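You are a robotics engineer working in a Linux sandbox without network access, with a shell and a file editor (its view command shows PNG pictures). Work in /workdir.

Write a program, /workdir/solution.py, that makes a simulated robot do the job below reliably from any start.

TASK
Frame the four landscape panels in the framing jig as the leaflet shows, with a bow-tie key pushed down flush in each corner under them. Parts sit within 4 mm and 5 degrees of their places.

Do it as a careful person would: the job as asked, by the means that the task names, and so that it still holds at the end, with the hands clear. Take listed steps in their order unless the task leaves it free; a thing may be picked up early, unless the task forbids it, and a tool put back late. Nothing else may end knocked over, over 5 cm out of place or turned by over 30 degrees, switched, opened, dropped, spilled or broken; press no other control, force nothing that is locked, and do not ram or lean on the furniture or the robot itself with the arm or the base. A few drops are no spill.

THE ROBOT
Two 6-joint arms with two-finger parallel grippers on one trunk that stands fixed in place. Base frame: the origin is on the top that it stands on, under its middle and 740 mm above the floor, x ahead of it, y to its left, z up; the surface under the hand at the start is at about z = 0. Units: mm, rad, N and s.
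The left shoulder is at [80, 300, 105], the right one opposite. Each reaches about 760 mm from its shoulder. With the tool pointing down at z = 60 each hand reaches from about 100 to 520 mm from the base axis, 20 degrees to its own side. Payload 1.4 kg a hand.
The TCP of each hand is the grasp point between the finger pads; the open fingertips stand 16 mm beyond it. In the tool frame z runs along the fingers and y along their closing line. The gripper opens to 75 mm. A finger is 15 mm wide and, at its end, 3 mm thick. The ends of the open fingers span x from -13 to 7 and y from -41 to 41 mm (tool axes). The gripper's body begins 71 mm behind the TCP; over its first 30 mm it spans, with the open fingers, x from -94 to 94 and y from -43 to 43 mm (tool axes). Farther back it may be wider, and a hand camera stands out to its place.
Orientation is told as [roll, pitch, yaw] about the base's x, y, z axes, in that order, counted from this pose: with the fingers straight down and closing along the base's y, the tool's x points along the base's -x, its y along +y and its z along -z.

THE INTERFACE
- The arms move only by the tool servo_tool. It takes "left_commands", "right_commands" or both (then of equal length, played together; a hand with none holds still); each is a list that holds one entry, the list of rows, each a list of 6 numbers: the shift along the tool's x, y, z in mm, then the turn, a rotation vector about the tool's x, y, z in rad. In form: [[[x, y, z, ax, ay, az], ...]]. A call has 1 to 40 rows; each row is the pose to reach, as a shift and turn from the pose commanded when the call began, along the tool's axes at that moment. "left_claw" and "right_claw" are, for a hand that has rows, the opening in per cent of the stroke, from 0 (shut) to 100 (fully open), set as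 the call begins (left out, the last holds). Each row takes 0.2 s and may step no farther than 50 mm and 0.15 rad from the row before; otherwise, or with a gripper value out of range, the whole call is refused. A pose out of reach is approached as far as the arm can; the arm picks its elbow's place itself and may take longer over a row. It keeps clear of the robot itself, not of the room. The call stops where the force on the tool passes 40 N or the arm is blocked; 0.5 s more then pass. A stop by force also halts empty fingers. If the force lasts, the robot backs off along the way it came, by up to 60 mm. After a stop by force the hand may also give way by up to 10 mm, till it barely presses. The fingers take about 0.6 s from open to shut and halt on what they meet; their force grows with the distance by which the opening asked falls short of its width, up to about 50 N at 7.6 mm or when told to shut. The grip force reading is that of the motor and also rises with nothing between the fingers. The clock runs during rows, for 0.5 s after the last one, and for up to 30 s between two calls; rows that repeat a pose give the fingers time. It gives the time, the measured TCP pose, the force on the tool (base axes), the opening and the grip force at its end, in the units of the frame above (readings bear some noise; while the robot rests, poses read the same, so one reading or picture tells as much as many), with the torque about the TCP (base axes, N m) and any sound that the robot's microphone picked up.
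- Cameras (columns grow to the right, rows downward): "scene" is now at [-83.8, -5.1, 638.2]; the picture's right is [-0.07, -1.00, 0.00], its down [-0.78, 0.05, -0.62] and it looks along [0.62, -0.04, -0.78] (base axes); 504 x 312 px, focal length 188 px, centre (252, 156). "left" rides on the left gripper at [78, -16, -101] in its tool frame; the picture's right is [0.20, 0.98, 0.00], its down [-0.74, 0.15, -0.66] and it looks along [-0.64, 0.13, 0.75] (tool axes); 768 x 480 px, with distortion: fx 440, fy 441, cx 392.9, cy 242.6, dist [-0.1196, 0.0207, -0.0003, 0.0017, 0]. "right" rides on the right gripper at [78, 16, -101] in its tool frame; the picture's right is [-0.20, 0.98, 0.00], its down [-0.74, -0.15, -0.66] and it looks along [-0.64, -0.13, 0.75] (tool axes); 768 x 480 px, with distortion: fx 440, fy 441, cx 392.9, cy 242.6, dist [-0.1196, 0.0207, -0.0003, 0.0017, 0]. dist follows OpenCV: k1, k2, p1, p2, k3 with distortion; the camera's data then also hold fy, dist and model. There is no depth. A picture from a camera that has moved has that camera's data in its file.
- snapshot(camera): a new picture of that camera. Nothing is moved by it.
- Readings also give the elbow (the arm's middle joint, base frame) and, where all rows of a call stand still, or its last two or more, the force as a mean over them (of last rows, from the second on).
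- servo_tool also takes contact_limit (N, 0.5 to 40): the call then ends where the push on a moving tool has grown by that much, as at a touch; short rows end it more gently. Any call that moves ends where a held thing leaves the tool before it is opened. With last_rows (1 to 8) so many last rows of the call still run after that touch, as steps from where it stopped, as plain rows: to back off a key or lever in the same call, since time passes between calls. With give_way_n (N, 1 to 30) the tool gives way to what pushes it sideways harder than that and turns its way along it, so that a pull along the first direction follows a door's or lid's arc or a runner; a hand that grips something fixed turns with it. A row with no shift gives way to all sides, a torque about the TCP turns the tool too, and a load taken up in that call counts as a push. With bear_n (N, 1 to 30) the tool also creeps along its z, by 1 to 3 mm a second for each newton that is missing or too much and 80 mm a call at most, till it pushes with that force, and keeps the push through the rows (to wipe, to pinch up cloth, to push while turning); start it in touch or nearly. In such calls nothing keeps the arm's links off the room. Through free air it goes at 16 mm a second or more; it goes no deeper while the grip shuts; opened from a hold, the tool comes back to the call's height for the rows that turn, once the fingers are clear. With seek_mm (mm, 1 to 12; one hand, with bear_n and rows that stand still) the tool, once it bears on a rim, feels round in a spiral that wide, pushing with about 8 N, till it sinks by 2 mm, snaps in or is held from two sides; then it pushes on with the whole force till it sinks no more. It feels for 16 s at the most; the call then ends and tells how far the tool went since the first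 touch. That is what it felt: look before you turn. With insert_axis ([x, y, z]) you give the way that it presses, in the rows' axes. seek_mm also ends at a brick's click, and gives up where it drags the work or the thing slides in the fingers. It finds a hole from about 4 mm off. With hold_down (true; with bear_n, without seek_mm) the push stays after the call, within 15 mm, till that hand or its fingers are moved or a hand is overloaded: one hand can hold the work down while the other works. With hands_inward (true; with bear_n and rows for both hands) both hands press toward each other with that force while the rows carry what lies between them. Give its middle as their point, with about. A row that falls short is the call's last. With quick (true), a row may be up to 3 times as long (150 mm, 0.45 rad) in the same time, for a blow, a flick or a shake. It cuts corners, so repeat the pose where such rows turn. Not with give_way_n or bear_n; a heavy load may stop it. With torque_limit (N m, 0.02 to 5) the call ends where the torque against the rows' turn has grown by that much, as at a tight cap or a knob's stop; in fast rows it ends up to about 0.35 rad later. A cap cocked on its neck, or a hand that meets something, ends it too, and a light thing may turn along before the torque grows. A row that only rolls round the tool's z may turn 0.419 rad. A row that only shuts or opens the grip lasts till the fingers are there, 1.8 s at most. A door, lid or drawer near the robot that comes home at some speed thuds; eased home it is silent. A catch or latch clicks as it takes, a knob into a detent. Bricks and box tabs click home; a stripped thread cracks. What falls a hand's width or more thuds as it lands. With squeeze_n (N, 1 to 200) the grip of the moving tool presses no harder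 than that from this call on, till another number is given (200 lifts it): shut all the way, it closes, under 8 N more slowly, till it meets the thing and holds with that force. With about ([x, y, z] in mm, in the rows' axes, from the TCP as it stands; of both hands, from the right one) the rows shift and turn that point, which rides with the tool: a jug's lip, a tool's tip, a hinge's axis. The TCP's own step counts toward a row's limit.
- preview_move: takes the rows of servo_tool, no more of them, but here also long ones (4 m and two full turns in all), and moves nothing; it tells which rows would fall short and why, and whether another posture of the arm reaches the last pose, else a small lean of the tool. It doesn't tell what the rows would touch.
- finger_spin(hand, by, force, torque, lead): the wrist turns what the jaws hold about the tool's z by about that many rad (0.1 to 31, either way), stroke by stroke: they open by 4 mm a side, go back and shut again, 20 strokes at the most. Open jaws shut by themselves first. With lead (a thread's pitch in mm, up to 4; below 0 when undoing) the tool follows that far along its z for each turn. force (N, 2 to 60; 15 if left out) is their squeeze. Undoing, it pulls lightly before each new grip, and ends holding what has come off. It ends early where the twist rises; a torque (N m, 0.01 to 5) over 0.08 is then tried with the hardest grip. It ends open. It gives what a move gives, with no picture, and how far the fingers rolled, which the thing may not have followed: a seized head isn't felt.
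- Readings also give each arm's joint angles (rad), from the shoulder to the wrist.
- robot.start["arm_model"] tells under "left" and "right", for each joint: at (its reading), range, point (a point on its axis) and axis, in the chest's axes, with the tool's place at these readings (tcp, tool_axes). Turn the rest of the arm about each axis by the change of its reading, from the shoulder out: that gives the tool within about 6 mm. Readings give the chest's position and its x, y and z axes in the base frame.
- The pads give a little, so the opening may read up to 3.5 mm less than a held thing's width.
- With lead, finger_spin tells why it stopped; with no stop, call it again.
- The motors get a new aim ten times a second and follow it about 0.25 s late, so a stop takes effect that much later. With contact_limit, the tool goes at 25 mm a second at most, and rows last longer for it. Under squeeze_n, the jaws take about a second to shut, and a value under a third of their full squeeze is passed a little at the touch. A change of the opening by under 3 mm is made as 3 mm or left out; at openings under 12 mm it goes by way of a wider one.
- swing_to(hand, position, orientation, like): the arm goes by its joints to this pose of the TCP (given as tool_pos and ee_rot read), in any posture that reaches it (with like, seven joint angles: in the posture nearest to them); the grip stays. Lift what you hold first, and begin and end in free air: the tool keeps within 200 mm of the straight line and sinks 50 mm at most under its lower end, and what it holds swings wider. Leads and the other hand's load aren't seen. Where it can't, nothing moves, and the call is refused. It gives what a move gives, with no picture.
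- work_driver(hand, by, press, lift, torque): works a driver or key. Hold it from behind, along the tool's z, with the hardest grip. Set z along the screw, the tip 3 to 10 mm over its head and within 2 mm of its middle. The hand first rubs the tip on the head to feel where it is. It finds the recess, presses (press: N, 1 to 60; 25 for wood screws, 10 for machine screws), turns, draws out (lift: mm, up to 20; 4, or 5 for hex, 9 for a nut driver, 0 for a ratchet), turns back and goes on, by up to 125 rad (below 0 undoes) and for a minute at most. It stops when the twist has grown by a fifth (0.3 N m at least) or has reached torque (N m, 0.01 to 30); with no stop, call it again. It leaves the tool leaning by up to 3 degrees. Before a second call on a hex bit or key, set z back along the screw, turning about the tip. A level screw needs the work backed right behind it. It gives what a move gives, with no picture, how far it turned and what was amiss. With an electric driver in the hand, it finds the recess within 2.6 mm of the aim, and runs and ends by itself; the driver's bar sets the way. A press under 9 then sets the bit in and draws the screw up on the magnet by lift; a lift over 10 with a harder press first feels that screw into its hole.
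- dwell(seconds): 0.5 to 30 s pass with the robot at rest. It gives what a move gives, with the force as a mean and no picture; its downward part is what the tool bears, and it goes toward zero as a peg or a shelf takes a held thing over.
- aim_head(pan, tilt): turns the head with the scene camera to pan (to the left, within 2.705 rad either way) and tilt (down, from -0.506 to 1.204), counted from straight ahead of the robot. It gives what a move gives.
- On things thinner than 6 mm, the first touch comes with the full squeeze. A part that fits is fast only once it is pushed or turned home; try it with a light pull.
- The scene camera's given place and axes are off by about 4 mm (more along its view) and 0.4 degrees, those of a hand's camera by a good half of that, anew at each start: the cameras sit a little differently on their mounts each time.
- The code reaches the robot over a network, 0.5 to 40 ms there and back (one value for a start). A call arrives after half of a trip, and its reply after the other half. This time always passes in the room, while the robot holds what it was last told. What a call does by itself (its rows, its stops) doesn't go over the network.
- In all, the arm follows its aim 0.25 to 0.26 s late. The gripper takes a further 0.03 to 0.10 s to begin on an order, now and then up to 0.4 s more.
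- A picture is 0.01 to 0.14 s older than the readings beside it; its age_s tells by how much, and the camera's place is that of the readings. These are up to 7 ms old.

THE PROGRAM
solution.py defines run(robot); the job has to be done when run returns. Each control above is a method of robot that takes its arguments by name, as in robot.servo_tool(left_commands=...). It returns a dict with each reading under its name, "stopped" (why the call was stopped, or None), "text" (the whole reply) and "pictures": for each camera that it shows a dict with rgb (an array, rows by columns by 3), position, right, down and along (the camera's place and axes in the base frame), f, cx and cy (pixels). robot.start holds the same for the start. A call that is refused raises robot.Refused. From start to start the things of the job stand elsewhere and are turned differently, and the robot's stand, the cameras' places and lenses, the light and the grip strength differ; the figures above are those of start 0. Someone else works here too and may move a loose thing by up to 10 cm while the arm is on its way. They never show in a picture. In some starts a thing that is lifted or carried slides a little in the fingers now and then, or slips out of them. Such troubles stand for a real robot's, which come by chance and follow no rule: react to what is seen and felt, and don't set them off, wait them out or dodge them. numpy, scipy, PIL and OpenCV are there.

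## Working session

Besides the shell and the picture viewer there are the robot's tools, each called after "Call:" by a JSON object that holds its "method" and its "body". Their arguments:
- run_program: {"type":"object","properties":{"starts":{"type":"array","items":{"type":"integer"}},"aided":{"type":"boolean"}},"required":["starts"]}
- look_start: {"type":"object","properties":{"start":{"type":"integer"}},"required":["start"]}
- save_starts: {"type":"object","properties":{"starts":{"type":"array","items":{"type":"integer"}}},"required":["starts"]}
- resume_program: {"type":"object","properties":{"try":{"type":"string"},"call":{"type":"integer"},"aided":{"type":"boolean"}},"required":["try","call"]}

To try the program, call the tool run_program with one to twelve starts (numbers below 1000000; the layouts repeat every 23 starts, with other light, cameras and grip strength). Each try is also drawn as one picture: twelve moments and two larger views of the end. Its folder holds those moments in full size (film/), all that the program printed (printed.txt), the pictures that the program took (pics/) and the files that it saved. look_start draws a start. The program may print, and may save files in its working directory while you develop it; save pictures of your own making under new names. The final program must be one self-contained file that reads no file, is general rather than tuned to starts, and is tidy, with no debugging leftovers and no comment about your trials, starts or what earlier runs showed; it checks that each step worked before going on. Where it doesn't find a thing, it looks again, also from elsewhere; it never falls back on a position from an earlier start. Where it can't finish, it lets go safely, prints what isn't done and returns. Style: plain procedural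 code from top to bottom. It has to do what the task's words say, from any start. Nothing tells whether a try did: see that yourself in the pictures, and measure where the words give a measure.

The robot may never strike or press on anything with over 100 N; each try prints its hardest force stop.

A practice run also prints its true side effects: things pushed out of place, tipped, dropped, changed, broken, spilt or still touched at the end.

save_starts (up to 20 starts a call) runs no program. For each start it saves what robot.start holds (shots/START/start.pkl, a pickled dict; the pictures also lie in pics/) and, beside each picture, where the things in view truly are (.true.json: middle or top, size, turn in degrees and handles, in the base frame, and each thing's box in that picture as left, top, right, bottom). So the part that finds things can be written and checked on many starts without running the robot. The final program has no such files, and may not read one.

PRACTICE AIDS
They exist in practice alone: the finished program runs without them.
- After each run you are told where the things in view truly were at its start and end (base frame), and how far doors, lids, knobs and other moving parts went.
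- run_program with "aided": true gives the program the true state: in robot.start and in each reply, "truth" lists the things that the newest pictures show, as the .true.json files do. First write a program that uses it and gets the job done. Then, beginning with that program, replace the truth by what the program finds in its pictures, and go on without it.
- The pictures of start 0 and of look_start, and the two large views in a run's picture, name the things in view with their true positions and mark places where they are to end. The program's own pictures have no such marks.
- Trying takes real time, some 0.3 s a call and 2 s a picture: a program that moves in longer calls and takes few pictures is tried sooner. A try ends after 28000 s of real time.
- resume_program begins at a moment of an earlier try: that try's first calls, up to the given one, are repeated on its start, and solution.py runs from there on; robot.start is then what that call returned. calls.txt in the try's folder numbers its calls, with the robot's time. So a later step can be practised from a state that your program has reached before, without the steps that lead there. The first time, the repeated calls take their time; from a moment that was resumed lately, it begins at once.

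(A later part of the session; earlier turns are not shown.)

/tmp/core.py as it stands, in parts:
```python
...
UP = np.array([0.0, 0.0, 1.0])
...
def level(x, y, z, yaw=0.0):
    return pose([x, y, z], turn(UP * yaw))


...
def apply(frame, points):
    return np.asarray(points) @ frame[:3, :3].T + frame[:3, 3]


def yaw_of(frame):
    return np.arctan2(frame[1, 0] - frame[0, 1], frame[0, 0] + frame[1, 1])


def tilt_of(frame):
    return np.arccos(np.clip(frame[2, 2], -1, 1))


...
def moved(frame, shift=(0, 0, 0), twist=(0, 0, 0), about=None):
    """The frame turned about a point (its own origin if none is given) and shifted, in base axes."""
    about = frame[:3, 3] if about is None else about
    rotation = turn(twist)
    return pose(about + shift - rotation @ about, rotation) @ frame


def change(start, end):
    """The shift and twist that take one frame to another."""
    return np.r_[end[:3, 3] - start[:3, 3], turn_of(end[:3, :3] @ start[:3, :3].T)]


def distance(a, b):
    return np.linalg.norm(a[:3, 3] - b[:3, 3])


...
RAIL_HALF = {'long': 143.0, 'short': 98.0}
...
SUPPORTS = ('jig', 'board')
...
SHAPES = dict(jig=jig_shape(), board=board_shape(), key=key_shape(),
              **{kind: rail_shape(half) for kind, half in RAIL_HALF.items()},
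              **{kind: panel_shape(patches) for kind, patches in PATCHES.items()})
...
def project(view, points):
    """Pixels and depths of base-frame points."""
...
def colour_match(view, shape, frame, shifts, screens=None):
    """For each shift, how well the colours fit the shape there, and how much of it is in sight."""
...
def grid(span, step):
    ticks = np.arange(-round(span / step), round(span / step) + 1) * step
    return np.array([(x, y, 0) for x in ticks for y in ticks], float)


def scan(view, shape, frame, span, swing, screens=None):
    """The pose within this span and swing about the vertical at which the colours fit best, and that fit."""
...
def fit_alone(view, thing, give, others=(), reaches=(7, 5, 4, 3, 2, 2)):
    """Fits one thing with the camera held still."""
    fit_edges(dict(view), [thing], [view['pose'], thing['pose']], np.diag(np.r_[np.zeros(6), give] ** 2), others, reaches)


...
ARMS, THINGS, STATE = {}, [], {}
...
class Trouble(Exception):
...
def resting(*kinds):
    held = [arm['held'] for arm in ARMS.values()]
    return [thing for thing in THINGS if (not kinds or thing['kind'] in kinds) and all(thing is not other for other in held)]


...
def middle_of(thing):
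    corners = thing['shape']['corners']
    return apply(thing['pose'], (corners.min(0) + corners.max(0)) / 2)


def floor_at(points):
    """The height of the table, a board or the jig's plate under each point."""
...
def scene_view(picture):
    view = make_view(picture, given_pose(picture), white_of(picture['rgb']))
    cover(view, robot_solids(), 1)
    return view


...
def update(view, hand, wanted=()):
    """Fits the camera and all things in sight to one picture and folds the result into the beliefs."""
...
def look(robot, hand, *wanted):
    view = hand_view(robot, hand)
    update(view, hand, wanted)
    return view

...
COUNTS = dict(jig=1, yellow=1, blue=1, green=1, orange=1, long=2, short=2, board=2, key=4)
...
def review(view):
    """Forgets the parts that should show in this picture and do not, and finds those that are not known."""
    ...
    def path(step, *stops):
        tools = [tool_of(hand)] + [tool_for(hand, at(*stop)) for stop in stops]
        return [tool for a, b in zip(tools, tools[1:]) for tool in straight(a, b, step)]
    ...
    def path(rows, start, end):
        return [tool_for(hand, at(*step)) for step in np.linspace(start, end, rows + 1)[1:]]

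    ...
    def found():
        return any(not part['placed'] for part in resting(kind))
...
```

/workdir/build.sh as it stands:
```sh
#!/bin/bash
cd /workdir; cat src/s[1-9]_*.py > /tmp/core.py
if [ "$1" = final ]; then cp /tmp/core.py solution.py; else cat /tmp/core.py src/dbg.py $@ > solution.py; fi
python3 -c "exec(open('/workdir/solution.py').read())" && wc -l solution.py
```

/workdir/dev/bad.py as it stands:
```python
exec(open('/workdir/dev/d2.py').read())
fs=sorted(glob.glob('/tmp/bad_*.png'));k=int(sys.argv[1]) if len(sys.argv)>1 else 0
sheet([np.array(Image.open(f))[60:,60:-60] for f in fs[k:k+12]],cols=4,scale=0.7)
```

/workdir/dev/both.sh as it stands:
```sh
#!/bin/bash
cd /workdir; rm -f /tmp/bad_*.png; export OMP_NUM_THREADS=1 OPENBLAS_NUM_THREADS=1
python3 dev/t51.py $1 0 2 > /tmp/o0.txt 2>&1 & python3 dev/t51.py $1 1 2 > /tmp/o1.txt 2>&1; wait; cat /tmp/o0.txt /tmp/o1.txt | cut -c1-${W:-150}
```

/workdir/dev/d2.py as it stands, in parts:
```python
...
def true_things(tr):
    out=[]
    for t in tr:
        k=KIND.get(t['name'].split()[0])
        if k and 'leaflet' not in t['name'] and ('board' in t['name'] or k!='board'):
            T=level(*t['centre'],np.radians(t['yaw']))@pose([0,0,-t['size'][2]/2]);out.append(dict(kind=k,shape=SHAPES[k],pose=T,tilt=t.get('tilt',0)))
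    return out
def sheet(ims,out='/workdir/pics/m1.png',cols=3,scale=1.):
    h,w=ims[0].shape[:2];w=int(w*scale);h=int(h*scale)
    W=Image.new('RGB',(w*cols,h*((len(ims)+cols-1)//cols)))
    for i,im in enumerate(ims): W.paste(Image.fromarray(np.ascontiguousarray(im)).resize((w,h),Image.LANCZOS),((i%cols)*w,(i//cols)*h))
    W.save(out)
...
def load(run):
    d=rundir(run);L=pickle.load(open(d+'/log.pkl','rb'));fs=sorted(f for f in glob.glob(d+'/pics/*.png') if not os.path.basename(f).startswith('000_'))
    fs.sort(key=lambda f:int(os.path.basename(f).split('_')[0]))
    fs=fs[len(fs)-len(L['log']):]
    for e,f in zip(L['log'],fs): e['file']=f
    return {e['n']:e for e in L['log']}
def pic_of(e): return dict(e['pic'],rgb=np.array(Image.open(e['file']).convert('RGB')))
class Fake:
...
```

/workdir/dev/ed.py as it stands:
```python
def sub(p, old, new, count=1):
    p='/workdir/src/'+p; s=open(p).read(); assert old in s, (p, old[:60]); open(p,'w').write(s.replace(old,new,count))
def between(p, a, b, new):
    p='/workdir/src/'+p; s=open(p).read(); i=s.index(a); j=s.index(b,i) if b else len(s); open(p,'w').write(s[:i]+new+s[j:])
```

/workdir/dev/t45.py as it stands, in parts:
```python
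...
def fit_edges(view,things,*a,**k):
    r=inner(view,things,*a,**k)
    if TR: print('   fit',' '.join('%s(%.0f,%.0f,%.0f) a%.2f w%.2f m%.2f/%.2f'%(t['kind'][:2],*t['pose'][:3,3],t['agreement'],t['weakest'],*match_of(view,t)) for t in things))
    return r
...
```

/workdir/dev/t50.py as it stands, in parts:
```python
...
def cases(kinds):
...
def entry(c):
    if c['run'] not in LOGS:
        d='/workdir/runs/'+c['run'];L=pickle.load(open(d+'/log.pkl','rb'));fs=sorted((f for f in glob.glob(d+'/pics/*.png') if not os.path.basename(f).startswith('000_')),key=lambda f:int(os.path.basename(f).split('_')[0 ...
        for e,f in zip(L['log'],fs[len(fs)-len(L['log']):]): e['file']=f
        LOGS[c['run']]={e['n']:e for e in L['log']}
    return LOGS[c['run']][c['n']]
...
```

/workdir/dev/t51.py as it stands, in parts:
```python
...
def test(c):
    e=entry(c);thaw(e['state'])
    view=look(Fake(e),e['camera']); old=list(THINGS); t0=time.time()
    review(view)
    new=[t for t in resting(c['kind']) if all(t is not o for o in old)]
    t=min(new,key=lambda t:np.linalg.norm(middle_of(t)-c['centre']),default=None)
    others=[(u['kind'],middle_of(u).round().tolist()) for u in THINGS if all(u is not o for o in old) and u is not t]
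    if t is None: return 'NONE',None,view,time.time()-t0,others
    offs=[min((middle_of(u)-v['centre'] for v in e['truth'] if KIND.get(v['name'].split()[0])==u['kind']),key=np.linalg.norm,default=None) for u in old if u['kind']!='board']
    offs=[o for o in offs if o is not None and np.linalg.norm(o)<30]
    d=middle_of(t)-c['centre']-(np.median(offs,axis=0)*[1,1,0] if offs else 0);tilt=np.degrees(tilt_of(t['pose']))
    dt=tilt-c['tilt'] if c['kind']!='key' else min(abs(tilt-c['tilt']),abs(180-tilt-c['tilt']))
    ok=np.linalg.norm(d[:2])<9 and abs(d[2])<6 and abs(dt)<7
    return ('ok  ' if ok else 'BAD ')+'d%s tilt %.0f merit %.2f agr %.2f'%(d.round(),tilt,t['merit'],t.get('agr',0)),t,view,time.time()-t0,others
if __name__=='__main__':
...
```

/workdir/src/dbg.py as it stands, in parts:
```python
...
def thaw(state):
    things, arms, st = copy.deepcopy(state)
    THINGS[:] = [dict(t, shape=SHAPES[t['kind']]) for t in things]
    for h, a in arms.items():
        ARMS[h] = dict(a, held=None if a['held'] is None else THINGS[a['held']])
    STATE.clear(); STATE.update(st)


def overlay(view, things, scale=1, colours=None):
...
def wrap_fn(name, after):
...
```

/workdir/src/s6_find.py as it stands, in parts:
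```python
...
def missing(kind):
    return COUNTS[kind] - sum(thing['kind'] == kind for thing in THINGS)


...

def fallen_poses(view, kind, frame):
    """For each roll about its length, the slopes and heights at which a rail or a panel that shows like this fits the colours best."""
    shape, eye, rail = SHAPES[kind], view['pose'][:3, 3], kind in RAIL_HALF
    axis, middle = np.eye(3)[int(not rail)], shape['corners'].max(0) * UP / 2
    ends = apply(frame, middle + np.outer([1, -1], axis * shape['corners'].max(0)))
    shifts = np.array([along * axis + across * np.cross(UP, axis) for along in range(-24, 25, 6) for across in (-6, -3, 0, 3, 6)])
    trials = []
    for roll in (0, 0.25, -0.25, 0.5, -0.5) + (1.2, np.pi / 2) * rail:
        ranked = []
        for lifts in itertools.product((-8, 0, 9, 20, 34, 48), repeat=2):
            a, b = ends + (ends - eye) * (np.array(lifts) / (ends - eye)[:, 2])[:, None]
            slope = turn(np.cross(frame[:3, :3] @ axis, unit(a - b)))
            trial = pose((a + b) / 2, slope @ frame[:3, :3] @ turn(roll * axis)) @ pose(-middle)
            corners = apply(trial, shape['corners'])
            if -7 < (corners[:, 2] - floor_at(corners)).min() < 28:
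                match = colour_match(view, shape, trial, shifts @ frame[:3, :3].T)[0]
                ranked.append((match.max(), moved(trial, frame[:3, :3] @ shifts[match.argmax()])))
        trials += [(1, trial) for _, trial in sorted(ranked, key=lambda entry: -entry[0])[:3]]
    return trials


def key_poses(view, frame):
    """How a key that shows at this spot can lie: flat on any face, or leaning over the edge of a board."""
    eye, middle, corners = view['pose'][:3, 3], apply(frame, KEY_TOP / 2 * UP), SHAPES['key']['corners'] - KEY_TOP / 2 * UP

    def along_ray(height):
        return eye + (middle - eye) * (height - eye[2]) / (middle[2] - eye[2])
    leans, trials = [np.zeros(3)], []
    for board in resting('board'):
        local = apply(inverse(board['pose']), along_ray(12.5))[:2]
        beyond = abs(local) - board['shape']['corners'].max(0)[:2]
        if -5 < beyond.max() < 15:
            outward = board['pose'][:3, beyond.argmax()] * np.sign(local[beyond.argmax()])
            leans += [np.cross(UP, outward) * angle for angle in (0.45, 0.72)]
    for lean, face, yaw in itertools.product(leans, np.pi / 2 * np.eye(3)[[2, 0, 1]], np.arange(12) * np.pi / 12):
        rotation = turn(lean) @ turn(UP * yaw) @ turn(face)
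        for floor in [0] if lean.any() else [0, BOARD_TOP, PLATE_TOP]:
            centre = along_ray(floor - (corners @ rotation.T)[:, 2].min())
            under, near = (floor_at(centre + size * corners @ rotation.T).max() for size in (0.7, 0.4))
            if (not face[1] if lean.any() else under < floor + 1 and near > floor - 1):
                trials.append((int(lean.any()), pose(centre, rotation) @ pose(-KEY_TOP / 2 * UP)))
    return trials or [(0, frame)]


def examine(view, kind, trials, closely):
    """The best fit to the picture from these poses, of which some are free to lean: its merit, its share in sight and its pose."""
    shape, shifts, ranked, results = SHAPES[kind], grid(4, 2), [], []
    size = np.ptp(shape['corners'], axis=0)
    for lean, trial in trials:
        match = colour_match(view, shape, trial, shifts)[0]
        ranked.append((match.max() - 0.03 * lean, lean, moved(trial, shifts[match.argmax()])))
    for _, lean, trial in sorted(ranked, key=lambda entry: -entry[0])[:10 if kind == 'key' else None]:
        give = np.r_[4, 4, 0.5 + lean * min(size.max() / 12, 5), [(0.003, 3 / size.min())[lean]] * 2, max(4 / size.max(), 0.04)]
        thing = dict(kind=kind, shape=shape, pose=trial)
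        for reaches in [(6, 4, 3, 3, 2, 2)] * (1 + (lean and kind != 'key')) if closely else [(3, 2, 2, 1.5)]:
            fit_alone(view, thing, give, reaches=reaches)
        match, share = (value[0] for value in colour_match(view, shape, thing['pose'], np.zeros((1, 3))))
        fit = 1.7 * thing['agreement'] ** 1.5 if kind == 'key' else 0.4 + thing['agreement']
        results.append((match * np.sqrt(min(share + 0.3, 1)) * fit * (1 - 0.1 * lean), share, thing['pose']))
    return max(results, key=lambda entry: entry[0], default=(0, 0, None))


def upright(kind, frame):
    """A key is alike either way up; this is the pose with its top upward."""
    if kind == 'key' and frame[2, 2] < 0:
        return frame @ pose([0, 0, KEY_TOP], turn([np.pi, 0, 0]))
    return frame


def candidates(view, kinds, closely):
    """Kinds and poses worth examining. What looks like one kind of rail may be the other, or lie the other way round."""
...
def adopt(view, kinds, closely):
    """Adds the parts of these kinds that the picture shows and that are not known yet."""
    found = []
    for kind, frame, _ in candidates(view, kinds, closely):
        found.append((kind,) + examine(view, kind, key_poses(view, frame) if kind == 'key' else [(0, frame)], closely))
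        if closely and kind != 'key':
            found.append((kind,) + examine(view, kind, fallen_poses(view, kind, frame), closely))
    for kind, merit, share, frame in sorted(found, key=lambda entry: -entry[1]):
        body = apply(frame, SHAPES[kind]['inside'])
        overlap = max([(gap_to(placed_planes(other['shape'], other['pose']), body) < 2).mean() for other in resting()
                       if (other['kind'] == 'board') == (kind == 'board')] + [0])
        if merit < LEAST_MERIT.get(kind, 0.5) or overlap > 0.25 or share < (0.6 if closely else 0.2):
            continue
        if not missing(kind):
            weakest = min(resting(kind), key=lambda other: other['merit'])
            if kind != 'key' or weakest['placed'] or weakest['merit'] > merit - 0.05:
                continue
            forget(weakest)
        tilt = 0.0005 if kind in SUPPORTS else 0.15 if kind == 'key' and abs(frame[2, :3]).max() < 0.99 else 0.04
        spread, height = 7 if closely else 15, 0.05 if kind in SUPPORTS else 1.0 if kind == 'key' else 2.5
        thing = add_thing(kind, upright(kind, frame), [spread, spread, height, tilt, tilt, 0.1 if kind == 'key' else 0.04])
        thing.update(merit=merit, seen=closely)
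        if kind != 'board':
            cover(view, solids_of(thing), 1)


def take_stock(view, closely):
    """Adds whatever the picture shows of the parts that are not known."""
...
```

View /workdir/pics/m1.png

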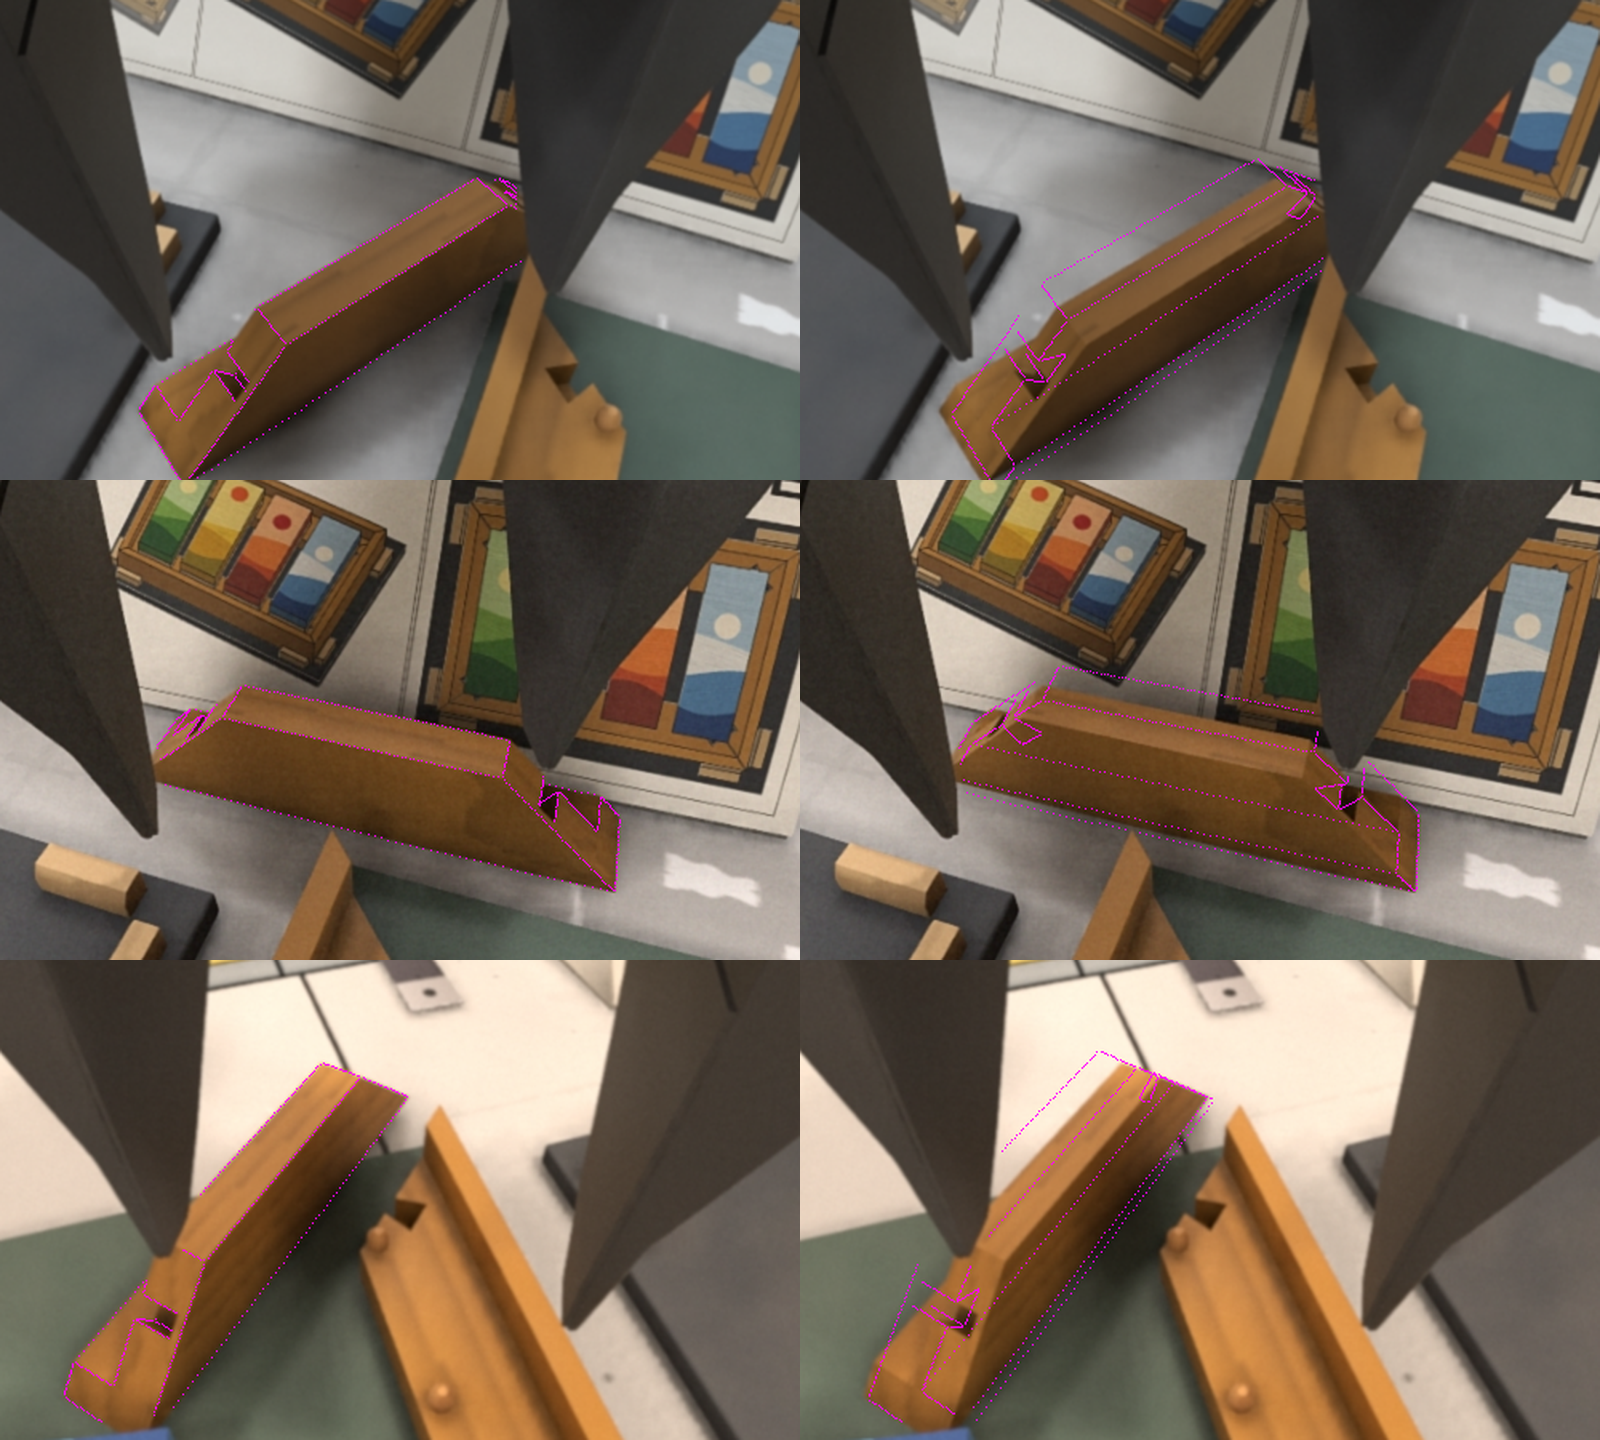

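```bash
cd /workdir && cat > /tmp/p.py <<'EOF'
exec(open('/workdir/dev/ed.py').read())
between('s6_find.py', 'def fallen_poses(view, kind, frame):', 'def key_poses(view, frame):', '')
between('s6_find.py', 'def examine(view, kind, trials, closely):', 'def upright(kind, frame):', '''def examine(view, kind, frame, lean, reaches=(6, 4, 3, 3, 2, 2)):
    """The part as it best fits the picture about this pose, level or free to lean, with the merit of that fit."""
    shape = SHAPES[kind]
    size, thing = np.ptp(shape['corners'], axis=0), dict(kind=kind, shape=shape, pose=frame)
    give = np.r_[4, 4, 0.5 + lean * min(size.max() / 12, 5), [(0.003, 3 / size.min())[lean]] * 2, max(4 / size.max(), 0.04)]
    fit_alone(view, thing, give, reaches=reaches)
    match, share = (value[0] for value in colour_match(view, shape, thing['pose'], np.zeros((1, 3))))
    fit = 1.7 * thing['agreement'] ** 1.5 if kind == 'key' else 0.4 + thing['agreement']
    return dict(thing, share=share, merit=match * np.sqrt(min(share + 0.3, 1)) * fit * (1 - 0.1 * lean))


def best_of(fits):
    return max(fits, key=lambda fit: fit['merit'])


def examine_key(view, frame):
    shifts, ranked = grid(4, 2), []
    for lean, trial in key_poses(view, frame):
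        match = colour_match(view, SHAPES['key'], trial, shifts)[0]
        ranked.append((match.max() - 0.03 * lean, lean, moved(trial, shifts[match.argmax()])))
    return best_of(examine(view, 'key', trial, lean) for _, lean, trial in sorted(ranked, key=lambda entry: -entry[0])[:10])


def examine_fallen(view, kind, frame):
    """A rail or a panel that has fallen may lean or lie on other things, and a rail may lie on its side."""
    shape, rail = SHAPES[kind], kind in RAIL_HALF
    axis, middle = np.eye(3)[int(not rail)], shape['corners'].max(0) * UP / 2

    def varied(frame, roll=0.0, slope=0.0, lift=0.0, along=0.0):
        ray = apply(frame, middle) - view['pose'][:3, 3]
        frame = frame @ moved(np.eye(4), along * axis, roll * axis, middle)
        return moved(frame, ray * lift / ray[2], slope * np.cross(UP, frame[:3, :3] @ axis), apply(frame, middle))

    def fitted(frame, span):
        frame = scan(view, shape, frame, span, 0.1)[0]
        corners = apply(frame, shape['corners'])
        return examine(view, kind, varied(frame, lift=max((floor_at(corners) - corners[:, 2]).max(), 0)), 1, (10, 8, 6, 4, 3, 3, 2, 2, 2))
    fits = [fitted(varied(frame @ level(0, 0, 0, flip), roll, lift=lift), 36)
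            for flip, roll, lift in itertools.product((0, np.pi)[:1 + rail], (0, 0.3, -0.3, 1.5)[:3 + rail], (6, 30))]
    best = best_of(fits)
    for _ in range(4):
        steps = np.r_[np.diag([0.2, 0.12, 14, 25]), -np.diag([0.2, 0.12, 14, 25])]
        better = best_of(fitted(varied(best['pose'], *step), 12) for step in steps)
        if better['merit'] < best['merit'] + 0.02:
            break
        best = better
    return best


''')
between('s6_find.py', '    found = []\n    for kind, frame, _ in candidates(view, kinds, closely):', '        body = apply(frame', '''    found, spots = [], []
    for kind, frame, _ in candidates(view, kinds, closely):
        found.append(examine_key(view, frame) if kind == 'key' else examine(view, kind, frame, 0, (6, 4, 3, 3, 2, 2) if closely else (3, 2, 2, 1.5)))
    for fit in sorted(found, key=lambda fit: -fit['merit']) if closely and kinds[0] != 'key' else []:
        if missing(fit['kind']) and fit['merit'] > 0.2 and len(spots) < 3 and all(distance(fit['pose'], spot) > 90 for spot in spots):
            spots.append(fit['pose'])
            found += [examine_fallen(view, fit['kind'], fit['pose'])] if fit['agreement'] < 0.85 else []
    for fit in sorted(found, key=lambda fit: -fit['merit']):
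        kind, merit, share, frame = fit['kind'], fit['merit'], fit['share'], fit['pose']
''')
sub('s6_find.py', "thing.update(merit=merit, seen=closely)", "thing.update(merit=merit, seen=closely, agreement=fit['agreement'])")
s=open('/workdir/dev/t51.py').read()
s=s.replace("t.get('agr',0)","t['agreement']").replace("    view=look(Fake","    for u in resting('long'): u['placed']=c['kind']=='short'\n    view=look(Fake")
open('/workdir/dev/t51.py','w').write(s)
EOF
python3 /tmp/p.py && ./build.sh && time dev/both.sh short,long
```

```text
2111 solution.py
start1 45 short z33 t90: BAD d[10. -3. -0.] tilt 90 merit 0.82 agr 0.90 2.6s 
start1 47 short z33 t90: BAD d[10. -3.  0.] tilt 90 merit 0.74 agr 0.90 3.6s 
start1 88 short z29 t69: BAD d[ 1.  1. -8.] tilt 12 merit 0.63 agr 0.56 2.0s 
start1 90 short z29 t69: BAD d[  2.   4. -10.] tilt 14 merit 0.58 agr 0.53 1.7s 
start1 107 long z36 t6: NONE 5.4s [('short', [316.0, 5.0, 71.0])]
start14 84 short z24 t90: BAD d[-22.  -4.  33.] tilt 19 merit 0.61 agr 0.56 1.9s 
start14 103 long z29 t2: NONE 3.9s [('short', [249.0, -377.0, 27.0])]
start16 48 short z64 t17: NONE 3.1s 
start17 50 short z61 t7: NONE 5.9s [('blue', [341.0, 211.0, 21.0])]
start17 52 short z61 t7: NONE 3.0s 
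good 30 of 40 mean time 3.7
start18 70 short z61 t14: NONE 3.0s 
start18 72 short z61 t14: NONE 3.4s 
start22 50 long z38 t9: BAD d[-40. -22.  28.] tilt 14 merit 0.71 agr 0.68 6.3s 
start22 84 long z39 t5: BAD d[-42.  19.  -2.] tilt 4 merit 0.78 agr 0.79 6.5s 
start4 99 long z32 t0: BAD d[-11. -12.   0.] tilt 0 merit 0.92 agr 0.85 4.1s 
good 35 of 40 mean time 4.0
real	2m49.935s
user	5m27.783s
sys	0m1.180s
```

```bash
cd /workdir && rm -f /tmp/bad_short_start1_4*.png /tmp/bad_long_start4_99.png; python3 dev/bad.py 0; cat > dev/t52.py <<'EOF'
exec(open('/workdir/dev/t50.py').read().split("if __name__")[0])
def show(f): return '%s%s y%.0f t%.0f m%.2f a%.2f w%.2f s%.2f'%(f['kind'][:2],middle_of(f).round(),np.degrees(np.arctan2(f['pose'][1,0],f['pose'][0,0])),np.degrees(tilt_of(f['pose'])),f['merit'],f['agreement'],f['weakest'],f['share'])
wrap_fn('examine_fallen',lambda r,v,k,fr:print('   fallen',k,fr[:3,3].round(),'%.0f'%np.degrees(yaw_of(fr)),'->',show(r)))
wrap_fn('candidates',lambda r,v,k,c:print('   cands',[(a,b[:2,3].round().tolist(),round(np.degrees(yaw_of(b))),round(float(m),2)) for a,b,m in r][:8]) if k[0]!='key' else 0)
for a in sys.argv[1:]:
    s,n=a.split(':');c=[c for c in cases(list(COUNTS)) if c['run']=='030_start'+s and c['n']==int(n)][0]
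    e=entry(c);thaw(e['state'])
    for u in resting('long'): u['placed']=c['kind']=='short'
    view=look(Fake(e),e['camera'])
    print(a,c['kind'],c['centre'],c['tilt'],c['yaw'],[k for k in COUNTS if missing(k)])
    review(view)
EOF
python3 dev/t52.py 1:88 14:84 16:48 17:52 18:72 22:50 22:84 | cut -c1-260
```

```text
1:88 short [ 504. -492.   29.] 69.0 95.0 ['short']
   cands [('short', [517.0, -488.0], -86, 0.67), ('long', [514.0, -533.0], -89, 0.53), ('short', [510.0, -514.0], 87, 0.48), ('short', [511.0, -546.0], -97, 0.59), ('long', [503.0, -586.0], -100, 0.53), ('short', [511.0, -530.0], 87, 0.5)]
   fallen short [ 517. -489.   -0.] -86 -> sh[ 510. -497.   21.] y-84 t12 m0.63 a0.56 w0.43 s0.91
14:84 short [ 480. -335.   24.] 90.0 97.0 ['short']
   cands [('short', [491.0, -364.0], -94, 0.69), ('long', [485.0, -338.0], -87, 0.59), ('short', [474.0, -351.0], 90, 0.58), ('short', [490.0, -291.0], 50, 0.43), ('long', [523.0, -261.0], 46, 0.42), ('long', [472.0, -309.0], 51, 0.36)]
   fallen short [ 493. -364.    0.] -94 -> sh[ 453. -338.   57.] y-82 t19 m0.61 a0.56 w0.13 s0.83
16:48 short [376.  63.  64.] 17.0 142.0 ['short']
   cands [('short', [488.0, 7.0], -5, 0.71), ('long', [451.0, 12.0], -8, 0.58), ('long', [507.0, 4.0], -10, 0.52), ('long', [397.0, 52.0], 131, 0.62), ('short', [437.0, 14.0], 138, 0.6), ('short', [366.0, 110.0], 134, 0.5), ('long', [351.0, 173.0], -87, 0.59),
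   fallen short [487.   6.   0.] -5 -> sh[461.  28.  50.] y164 t83 m0.38 a0.19 w0.23 s0.90
   fallen short [352. 151.   9.] -81 -> sh[342. 151.  30.] y-79 t26 m0.26 a0.31 w0.36 s0.29
17:52 short [391.  72.  61.] 7.0 134.0 ['short']
   cands [('long', [419.0, 92.0], 139, 0.64), ('short', [435.0, 57.0], 142, 0.56), ('long', [434.0, 118.0], -37, 0.51), ('short', [367.0, 133.0], 115, 0.64), ('short', [367.0, 142.0], -68, 0.59), ('long', [356.0, 186.0], -73, 0.58), ('short', [409.0, 139.0], 5
   fallen short [483.  99.   0.] -41 -> sh[456.  60.  27.] y141 t7 m0.44 a0.52 w0.32 s0.82
   fallen short [367. 133.   9.] 117 -> sh[380.  92.  33.] y117 t11 m0.34 a0.32 w0.33 s0.45
18:72 short [386.  30.  61.] 14.0 -85.0 ['short']
   cands [('short', [408.0, 39.0], 77, 0.7), ('long', [436.0, 67.0], -108, 0.67), ('short', [427.0, 33.0], -104, 0.66), ('short', [412.0, -28.0], 120, 0.62), ('long', [448.0, -79.0], 124, 0.57), ('short', [412.0, -11.0], -67, 0.55)]
   fallen short [425.  30.   9.] -103 -> sh[406.  30.  37.] y79 t92 m0.52 a0.50 w0.17 s0.56
22:50 long [ 311. -257.   38.] 9.0 -156.0 ['long']
   cands [('long', [330.0, -254.0], -156, 0.67), ('short', [370.0, -236.0], -156, 0.65), ('short', [294.0, -270.0], -156, 0.57), ('short', [381.0, -229.0], -156, 0.66), ('long', [352.0, -244.0], -156, 0.62), ('short', [378.0, -225.0], 30, 0.53), ('long', [316.
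   fallen long [ 327. -254.   13.] -156 -> lo[ 278. -281.   66.] y-157 t14 m0.71 a0.68 w0.45 s0.78
   fallen long [ 468. -188.    0.] -156 -> lo[ 400. -217.   29.] y-156 t11 m0.42 a0.50 w0.22 s0.92
   fallen long [ 227. -297.    9.] -174 -> lo[ 266. -274.   59.] y-166 t76 m0.41 a0.22 w0.32 s0.69
22:84 long [311.  74.  39.] 5.0 -22.0 ['long']
   cands [('long', [292.0, 80.0], -24, 0.72), ('short', [336.0, 61.0], -23, 0.68), ('long', [360.0, 50.0], -24, 0.67), ('long', [260.0, 93.0], -23, 0.65), ('short', [300.0, 75.0], -23, 0.64), ('short', [305.0, 75.0], 158, 0.59), ('short', [242.0, 101.0], -24, 
   fallen long [291.  80.  14.] -24 -> lo[274.  89.  37.] y-23 t4 m0.78 a0.79 w0.26 s0.79
   fallen long [366.  27.  14.] 146 -> lo[286.  85.  58.] y-22 t17 m0.76 a0.73 w0.45 s0.83
```

View /workdir/pics/m1.png

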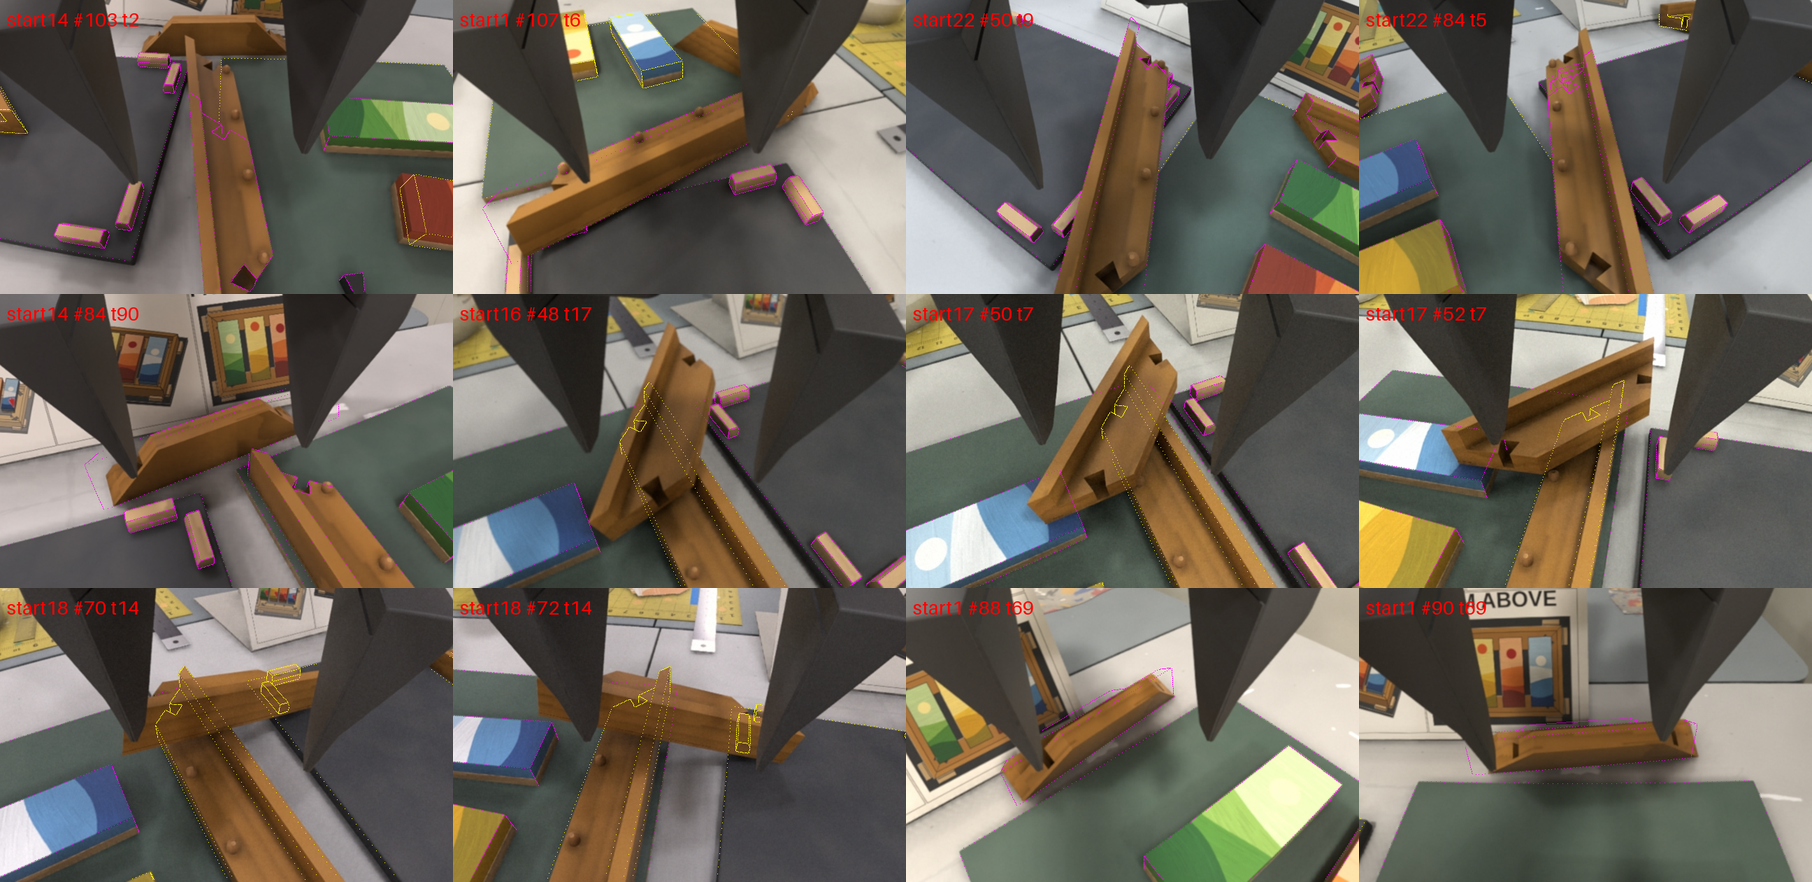

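```bash
cd /workdir && cat > /tmp/p.py <<'EOF'
exec(open('/workdir/dev/ed.py').read())
between('s6_find.py', '    def fitted(frame, span):', 'def upright(kind, frame):', '''    def fitted(frame, span):
        frame = scan(view, shape, frame, span, span / 150)[0]
        corners = apply(frame, shape['corners'])
        return examine(view, kind, varied(frame, lift=max((floor_at(corners) - corners[:, 2]).max(), 0)), 1, (10, 8, 6, 4, 3, 3, 2, 2, 2))
    turns = itertools.product((0, np.pi), (0, 0.3, -0.3, 1.2, 1.57)) if rail else [(0, 0), (0, 0.35), (0, -0.35)]
    fits = [fitted(varied(frame @ level(0, 0, 0, flip), roll, lift=lift), 36) for flip, roll in turns for lift in (6, 26, 46)]
    steps, followed = np.diag([0.2, 0.12, 14, 25]), []
    while len(followed) < 7 and not convincing(best_of(fits)):
        start = best_of(fit for fit in fits if all(abs(change(fit['pose'], other) / [5, 5, 5, 0.08, 0.08, 0.08]).max() > 1 for other in followed))
        followed.append(start['pose'])
        fits += [fitted(varied(start['pose'], *step), 12) for step in np.r_[steps, -steps]]
    return best_of(fits)


''')
sub('s6_find.py', '''def best_of(fits):
    return max(fits, key=lambda fit: fit['merit'])
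''', '''def best_of(fits):
    return max(fits, key=lambda fit: fit['merit'])


def convincing(fit):
    return fit['agreement'] > 0.8 and fit['weakest'] > 0.7
''')
sub('s6_find.py', "    fit = 1.7 * thing['agreement'] ** 1.5 if kind == 'key' else 0.4 + thing['agreement']\n", "    fit = 1.7 * thing['agreement'] ** 1.5 if kind == 'key' else 0.4 + thing['agreement'] + (thing['weakest'] - thing['agreement']) / 2 * (len(reaches) > 4)\n")
sub('s6_find.py', "if fit['agreement'] < 0.85 else []", "if not convincing(fit) else []")
EOF
python3 /tmp/p.py && ./build.sh && sed -i "s/merit %.2f agr %.2f'%(d.round(),tilt,t\['merit'\],t\['agreement'\])/merit %.2f agr %.2f'%(d.round(),tilt,t['merit'],t['agreement'])/; s/ok=np.linalg.norm(d\[:2\])<9/ok=np.linalg.norm(d[:2])<12/" dev/t51.py && time dev/both.sh short,long
```

```text
2113 solution.py
start1 88 short z29 t69: BAD d[-10.  -7.  -2.] tilt 69 merit 0.83 agr 0.90 2.6s 
start1 90 short z29 t69: BAD d[-10.  -7.  -1.] tilt 69 merit 0.73 agr 0.89 2.7s 
start1 107 long z36 t6: NONE 12.7s [('short', [321.0, 7.0, 70.0])]
start14 103 long z29 t2: NONE 11.3s [('short', [249.0, -377.0, 27.0])]
start16 48 short z64 t17: BAD d[ 77. -30. -14.] tilt 110 merit 0.58 agr 0.57 7.3s 
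start17 50 short z61 t7: NONE 15.7s [('blue', [341.0, 211.0, 21.0])]
good 34 of 40 mean time 6.5
start18 70 short z61 t14: NONE 4.5s 
start18 72 short z61 t14: NONE 5.1s 
good 38 of 40 mean time 5.9
real	4m30.117s
user	8m32.231s
sys	0m1.056s
```

```bash
cd /workdir && cat > /tmp/p.py <<'EOF'
exec(open('/workdir/dev/ed.py').read())
sub('s6_find.py', "0.4 + thing['agreement'] + (thing['weakest'] - thing['agreement']) / 2 * (len(reaches) > 4)", "0.4 + (thing['agreement'] + thing['weakest']) / 2")
EOF
python3 /tmp/p.py && ./build.sh && cat > dev/t53.py <<'EOF'
exec(open('/workdir/dev/d2.py').read())
# survey on logged scene pictures
for d in sorted(glob.glob('/workdir/runs/028_*')+glob.glob('/workdir/runs/030_*'))[int(sys.argv[1])::2]:
    L=pickle.load(open(d+'/log.pkl','rb'));fs=sorted((f for f in glob.glob(d+'/pics/*.png') if not os.path.basename(f).startswith('000_')),key=lambda f:int(os.path.basename(f).split('_')[0]))
    for e,f in zip(L['log'],fs[len(fs)-len(L['log']):]): e['file']=f
    e=[e for e in L['log'] if e['camera']=='scene'][0];thaw(e['state']);take_stock(scene_view(pic_of(e)),False)
    out=[]
    for u in true_things(e['truth']):
        if u['kind']=='key': continue
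        t=min(resting(u['kind']),key=lambda t:distance(t['pose'],u['pose']),default=None)
        if t is None or distance(t['pose'],u['pose'])>25: out.append('%s:%s'%(u['kind'],'none' if t is None else '%.0f'%distance(t['pose'],u['pose'])))
    print(os.path.basename(d)[4:],out,'min merit %.2f'%min(t['merit'] for t in THINGS if t['kind'] not in SUPPORTS),end=' | ',flush=True)
EOF
export OMP_NUM_THREADS=1; python3 dev/t53.py 0 > /tmp/o0.txt & python3 dev/t53.py 1 >/tmp/o1.txt; wait; cat /tmp/o0.txt /tmp/o1.txt; echo; time dev/both.sh green,yellow,orange,blue,key
```

```text
2113 solution.py
start0 [] min merit 0.65 | start11 [] min merit 0.70 | start13 [] min merit 0.64 | start21 [] min merit 0.74 | start6 [] min merit 0.73 | start8 [] min merit 0.66 | start0 [] min merit 0.71 | start14 [] min merit 0.66 | start16 [] min merit 0.76 | start18 [] min merit 0.65 | start20 [] min merit 0.75 | start4 [] min merit 0.79 | start10 [] min merit 0.64 | start12 [] min merit 0.74 | start19 [] min merit 0.68 | start3 [] min merit 0.66 | start7 [] min merit 0.70 | start9 [] min merit 0.69 | start1 [] min merit 0.77 | start15 ['board:51'] min merit 0.72 | start17 [] min merit 0.73 | start2 [] min merit 0.63 | start22 [] min merit 0.68 | start5 [] min merit 0.64 | 
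start0 131 key z21 t0: NONE 5.1s [('short', [264.0, -375.0, 27.0])]
start0 133 key z21 t0: NONE 9.0s [('long', [427.0, -325.0, 33.0])]
start0 150 yellow z43 t17: BAD d[  6.  -4. -10.] tilt 22 merit 0.82 agr 0.87 4.5s 
start1 123 yellow z45 t0: NONE 9.0s [('short', [308.0, 26.0, 40.0]), ('short', [469.0, 157.0, 32.0])]
start1 164 key z16 t0: BAD d[  9. -31.   5.] tilt 90 merit 0.51 agr 0.69 12.8s [('short', [455.0, -471.0, 56.0])]
start1 166 key z16 t0: NONE 7.4s 
start15 138 orange z45 t22: NONE 12.4s [('short', [464.0, -350.0, 66.0]), ('key', [201.0, -510.0, 16.0])]
start15 158 key z16 t180: NONE 1.6s 
start16 120 key z16 t0: NONE 6.7s 
start16 122 key z16 t0: NONE 3.4s 
start17 90 orange z40 t14: NONE 7.4s 
start18 87 yellow z47 t20: NONE 11.3s 
good 31 of 43 mean time 7.2
start18 128 key z40 t138: NONE 7.0s 
start18 130 key z40 t138: NONE 10.3s 
start2 124 blue z21 t0: BAD d[10.  2. -9.] tilt 28 merit 1.01 agr 0.95 4.5s 
start2 143 key z16 t0: NONE 1.1s 
start2 145 key z16 t0: NONE 0.7s 
start2 182 key z16 t90: NONE 0.7s 
start2 184 key z16 t90: NONE 0.5s 
start22 104 orange z49 t4: NONE 4.2s 
start22 128 key z39 t5: NONE 1.5s 
start22 130 key z39 t5: NONE 11.2s [('long', [317.0, 71.0, 39.0])]
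start5 143 key z16 t0: NONE 1.1s 
good 32 of 43 mean time 4.9
real	5m23.925s
user	9m3.341s
sys	0m1.234s
```

```bash
cd /workdir && cat > dev/t54.py <<'EOF'
exec(open('/workdir/dev/t50.py').read().split("if __name__")[0])
ims=[]
for a in sys.argv[1:]:
    s,n=a.split(':');c=[c for c in cases(list(COUNTS)) if c['run']=='030_start'+s and c['n']==int(n)][0]
    e=entry(c);thaw(e['state']);view=look(Fake(e),e['camera'])
    im=Image.fromarray(overlay(view,resting()));u=project(view,c['centre'][None])[0][0];D=ImageDraw.Draw(im);D.ellipse([*(u-45),*(u+45)],outline=(255,0,0))
    im=Image.fromarray(np.array(im)[::-1,::-1][60:,100:-100].copy());ImageDraw.Draw(im).text((5,5),a,fill=(255,0,0),font_size=26);ims.append(np.array(im))
    print(a,c['centre'],[(middle_of(t).round().tolist(),t['seen']) for t in resting(c['kind'])])
sheet(ims,cols=4,scale=0.75)
EOF
python3 dev/t54.py 0:131 1:166 15:158 16:120 18:128 2:143 2:182 22:128 5:143 1:123 15:138 18:87
```

```text
0:131 [ 243. -224.   21.] [([195.0, 156.0, 16.0], False), ([172.0, 299.0, 12.0], False), ([117.0, -532.0, 7.0], False)]
1:166 [ 292. -409.   16.] [([212.0, 301.0, 17.0], False), ([203.0, 171.0, 17.0], False), ([287.0, -417.0, 17.0], True)]
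15:158 [298. 323.  16.] [([96.0, 11.0, 7.0], False), ([174.0, -416.0, 16.0], False), ([216.0, -313.0, 20.0], False)]
16:120 [ 279. -378.   16.] [([128.0, -21.0, 8.0], False), ([189.0, 335.0, 16.0], False), ([159.0, -528.0, 16.0], True)]
18:128 [217.  76.  40.] [([145.0, -508.0, 7.0], False), ([178.0, -610.0, 16.0], False), ([169.0, 16.0, 12.0], True)]
2:143 [ 401. -422.   16.] [([157.0, 357.0, 16.0], False), ([166.0, 184.0, 16.0], False), ([163.0, -562.0, 16.0], False)]
2:182 [ 236. -535.   16.] [([157.0, 357.0, 16.0], False), ([166.0, 185.0, 16.0], False)]
22:128 [229. 112.  39.] [([167.0, -435.0, 16.0], False), ([90.0, -501.0, 7.0], False), ([207.0, 184.0, 16.0], True)]
5:143 [ 250. -414.   16.] [([215.0, 335.0, 17.0], False), ([191.0, 159.0, 17.0], False), ([159.0, -552.0, 17.0], True)]
1:123 [359. 173.  45.] []
15:138 [ 331. -374.   45.] []
18:87 [302.  84.  47.] []
```

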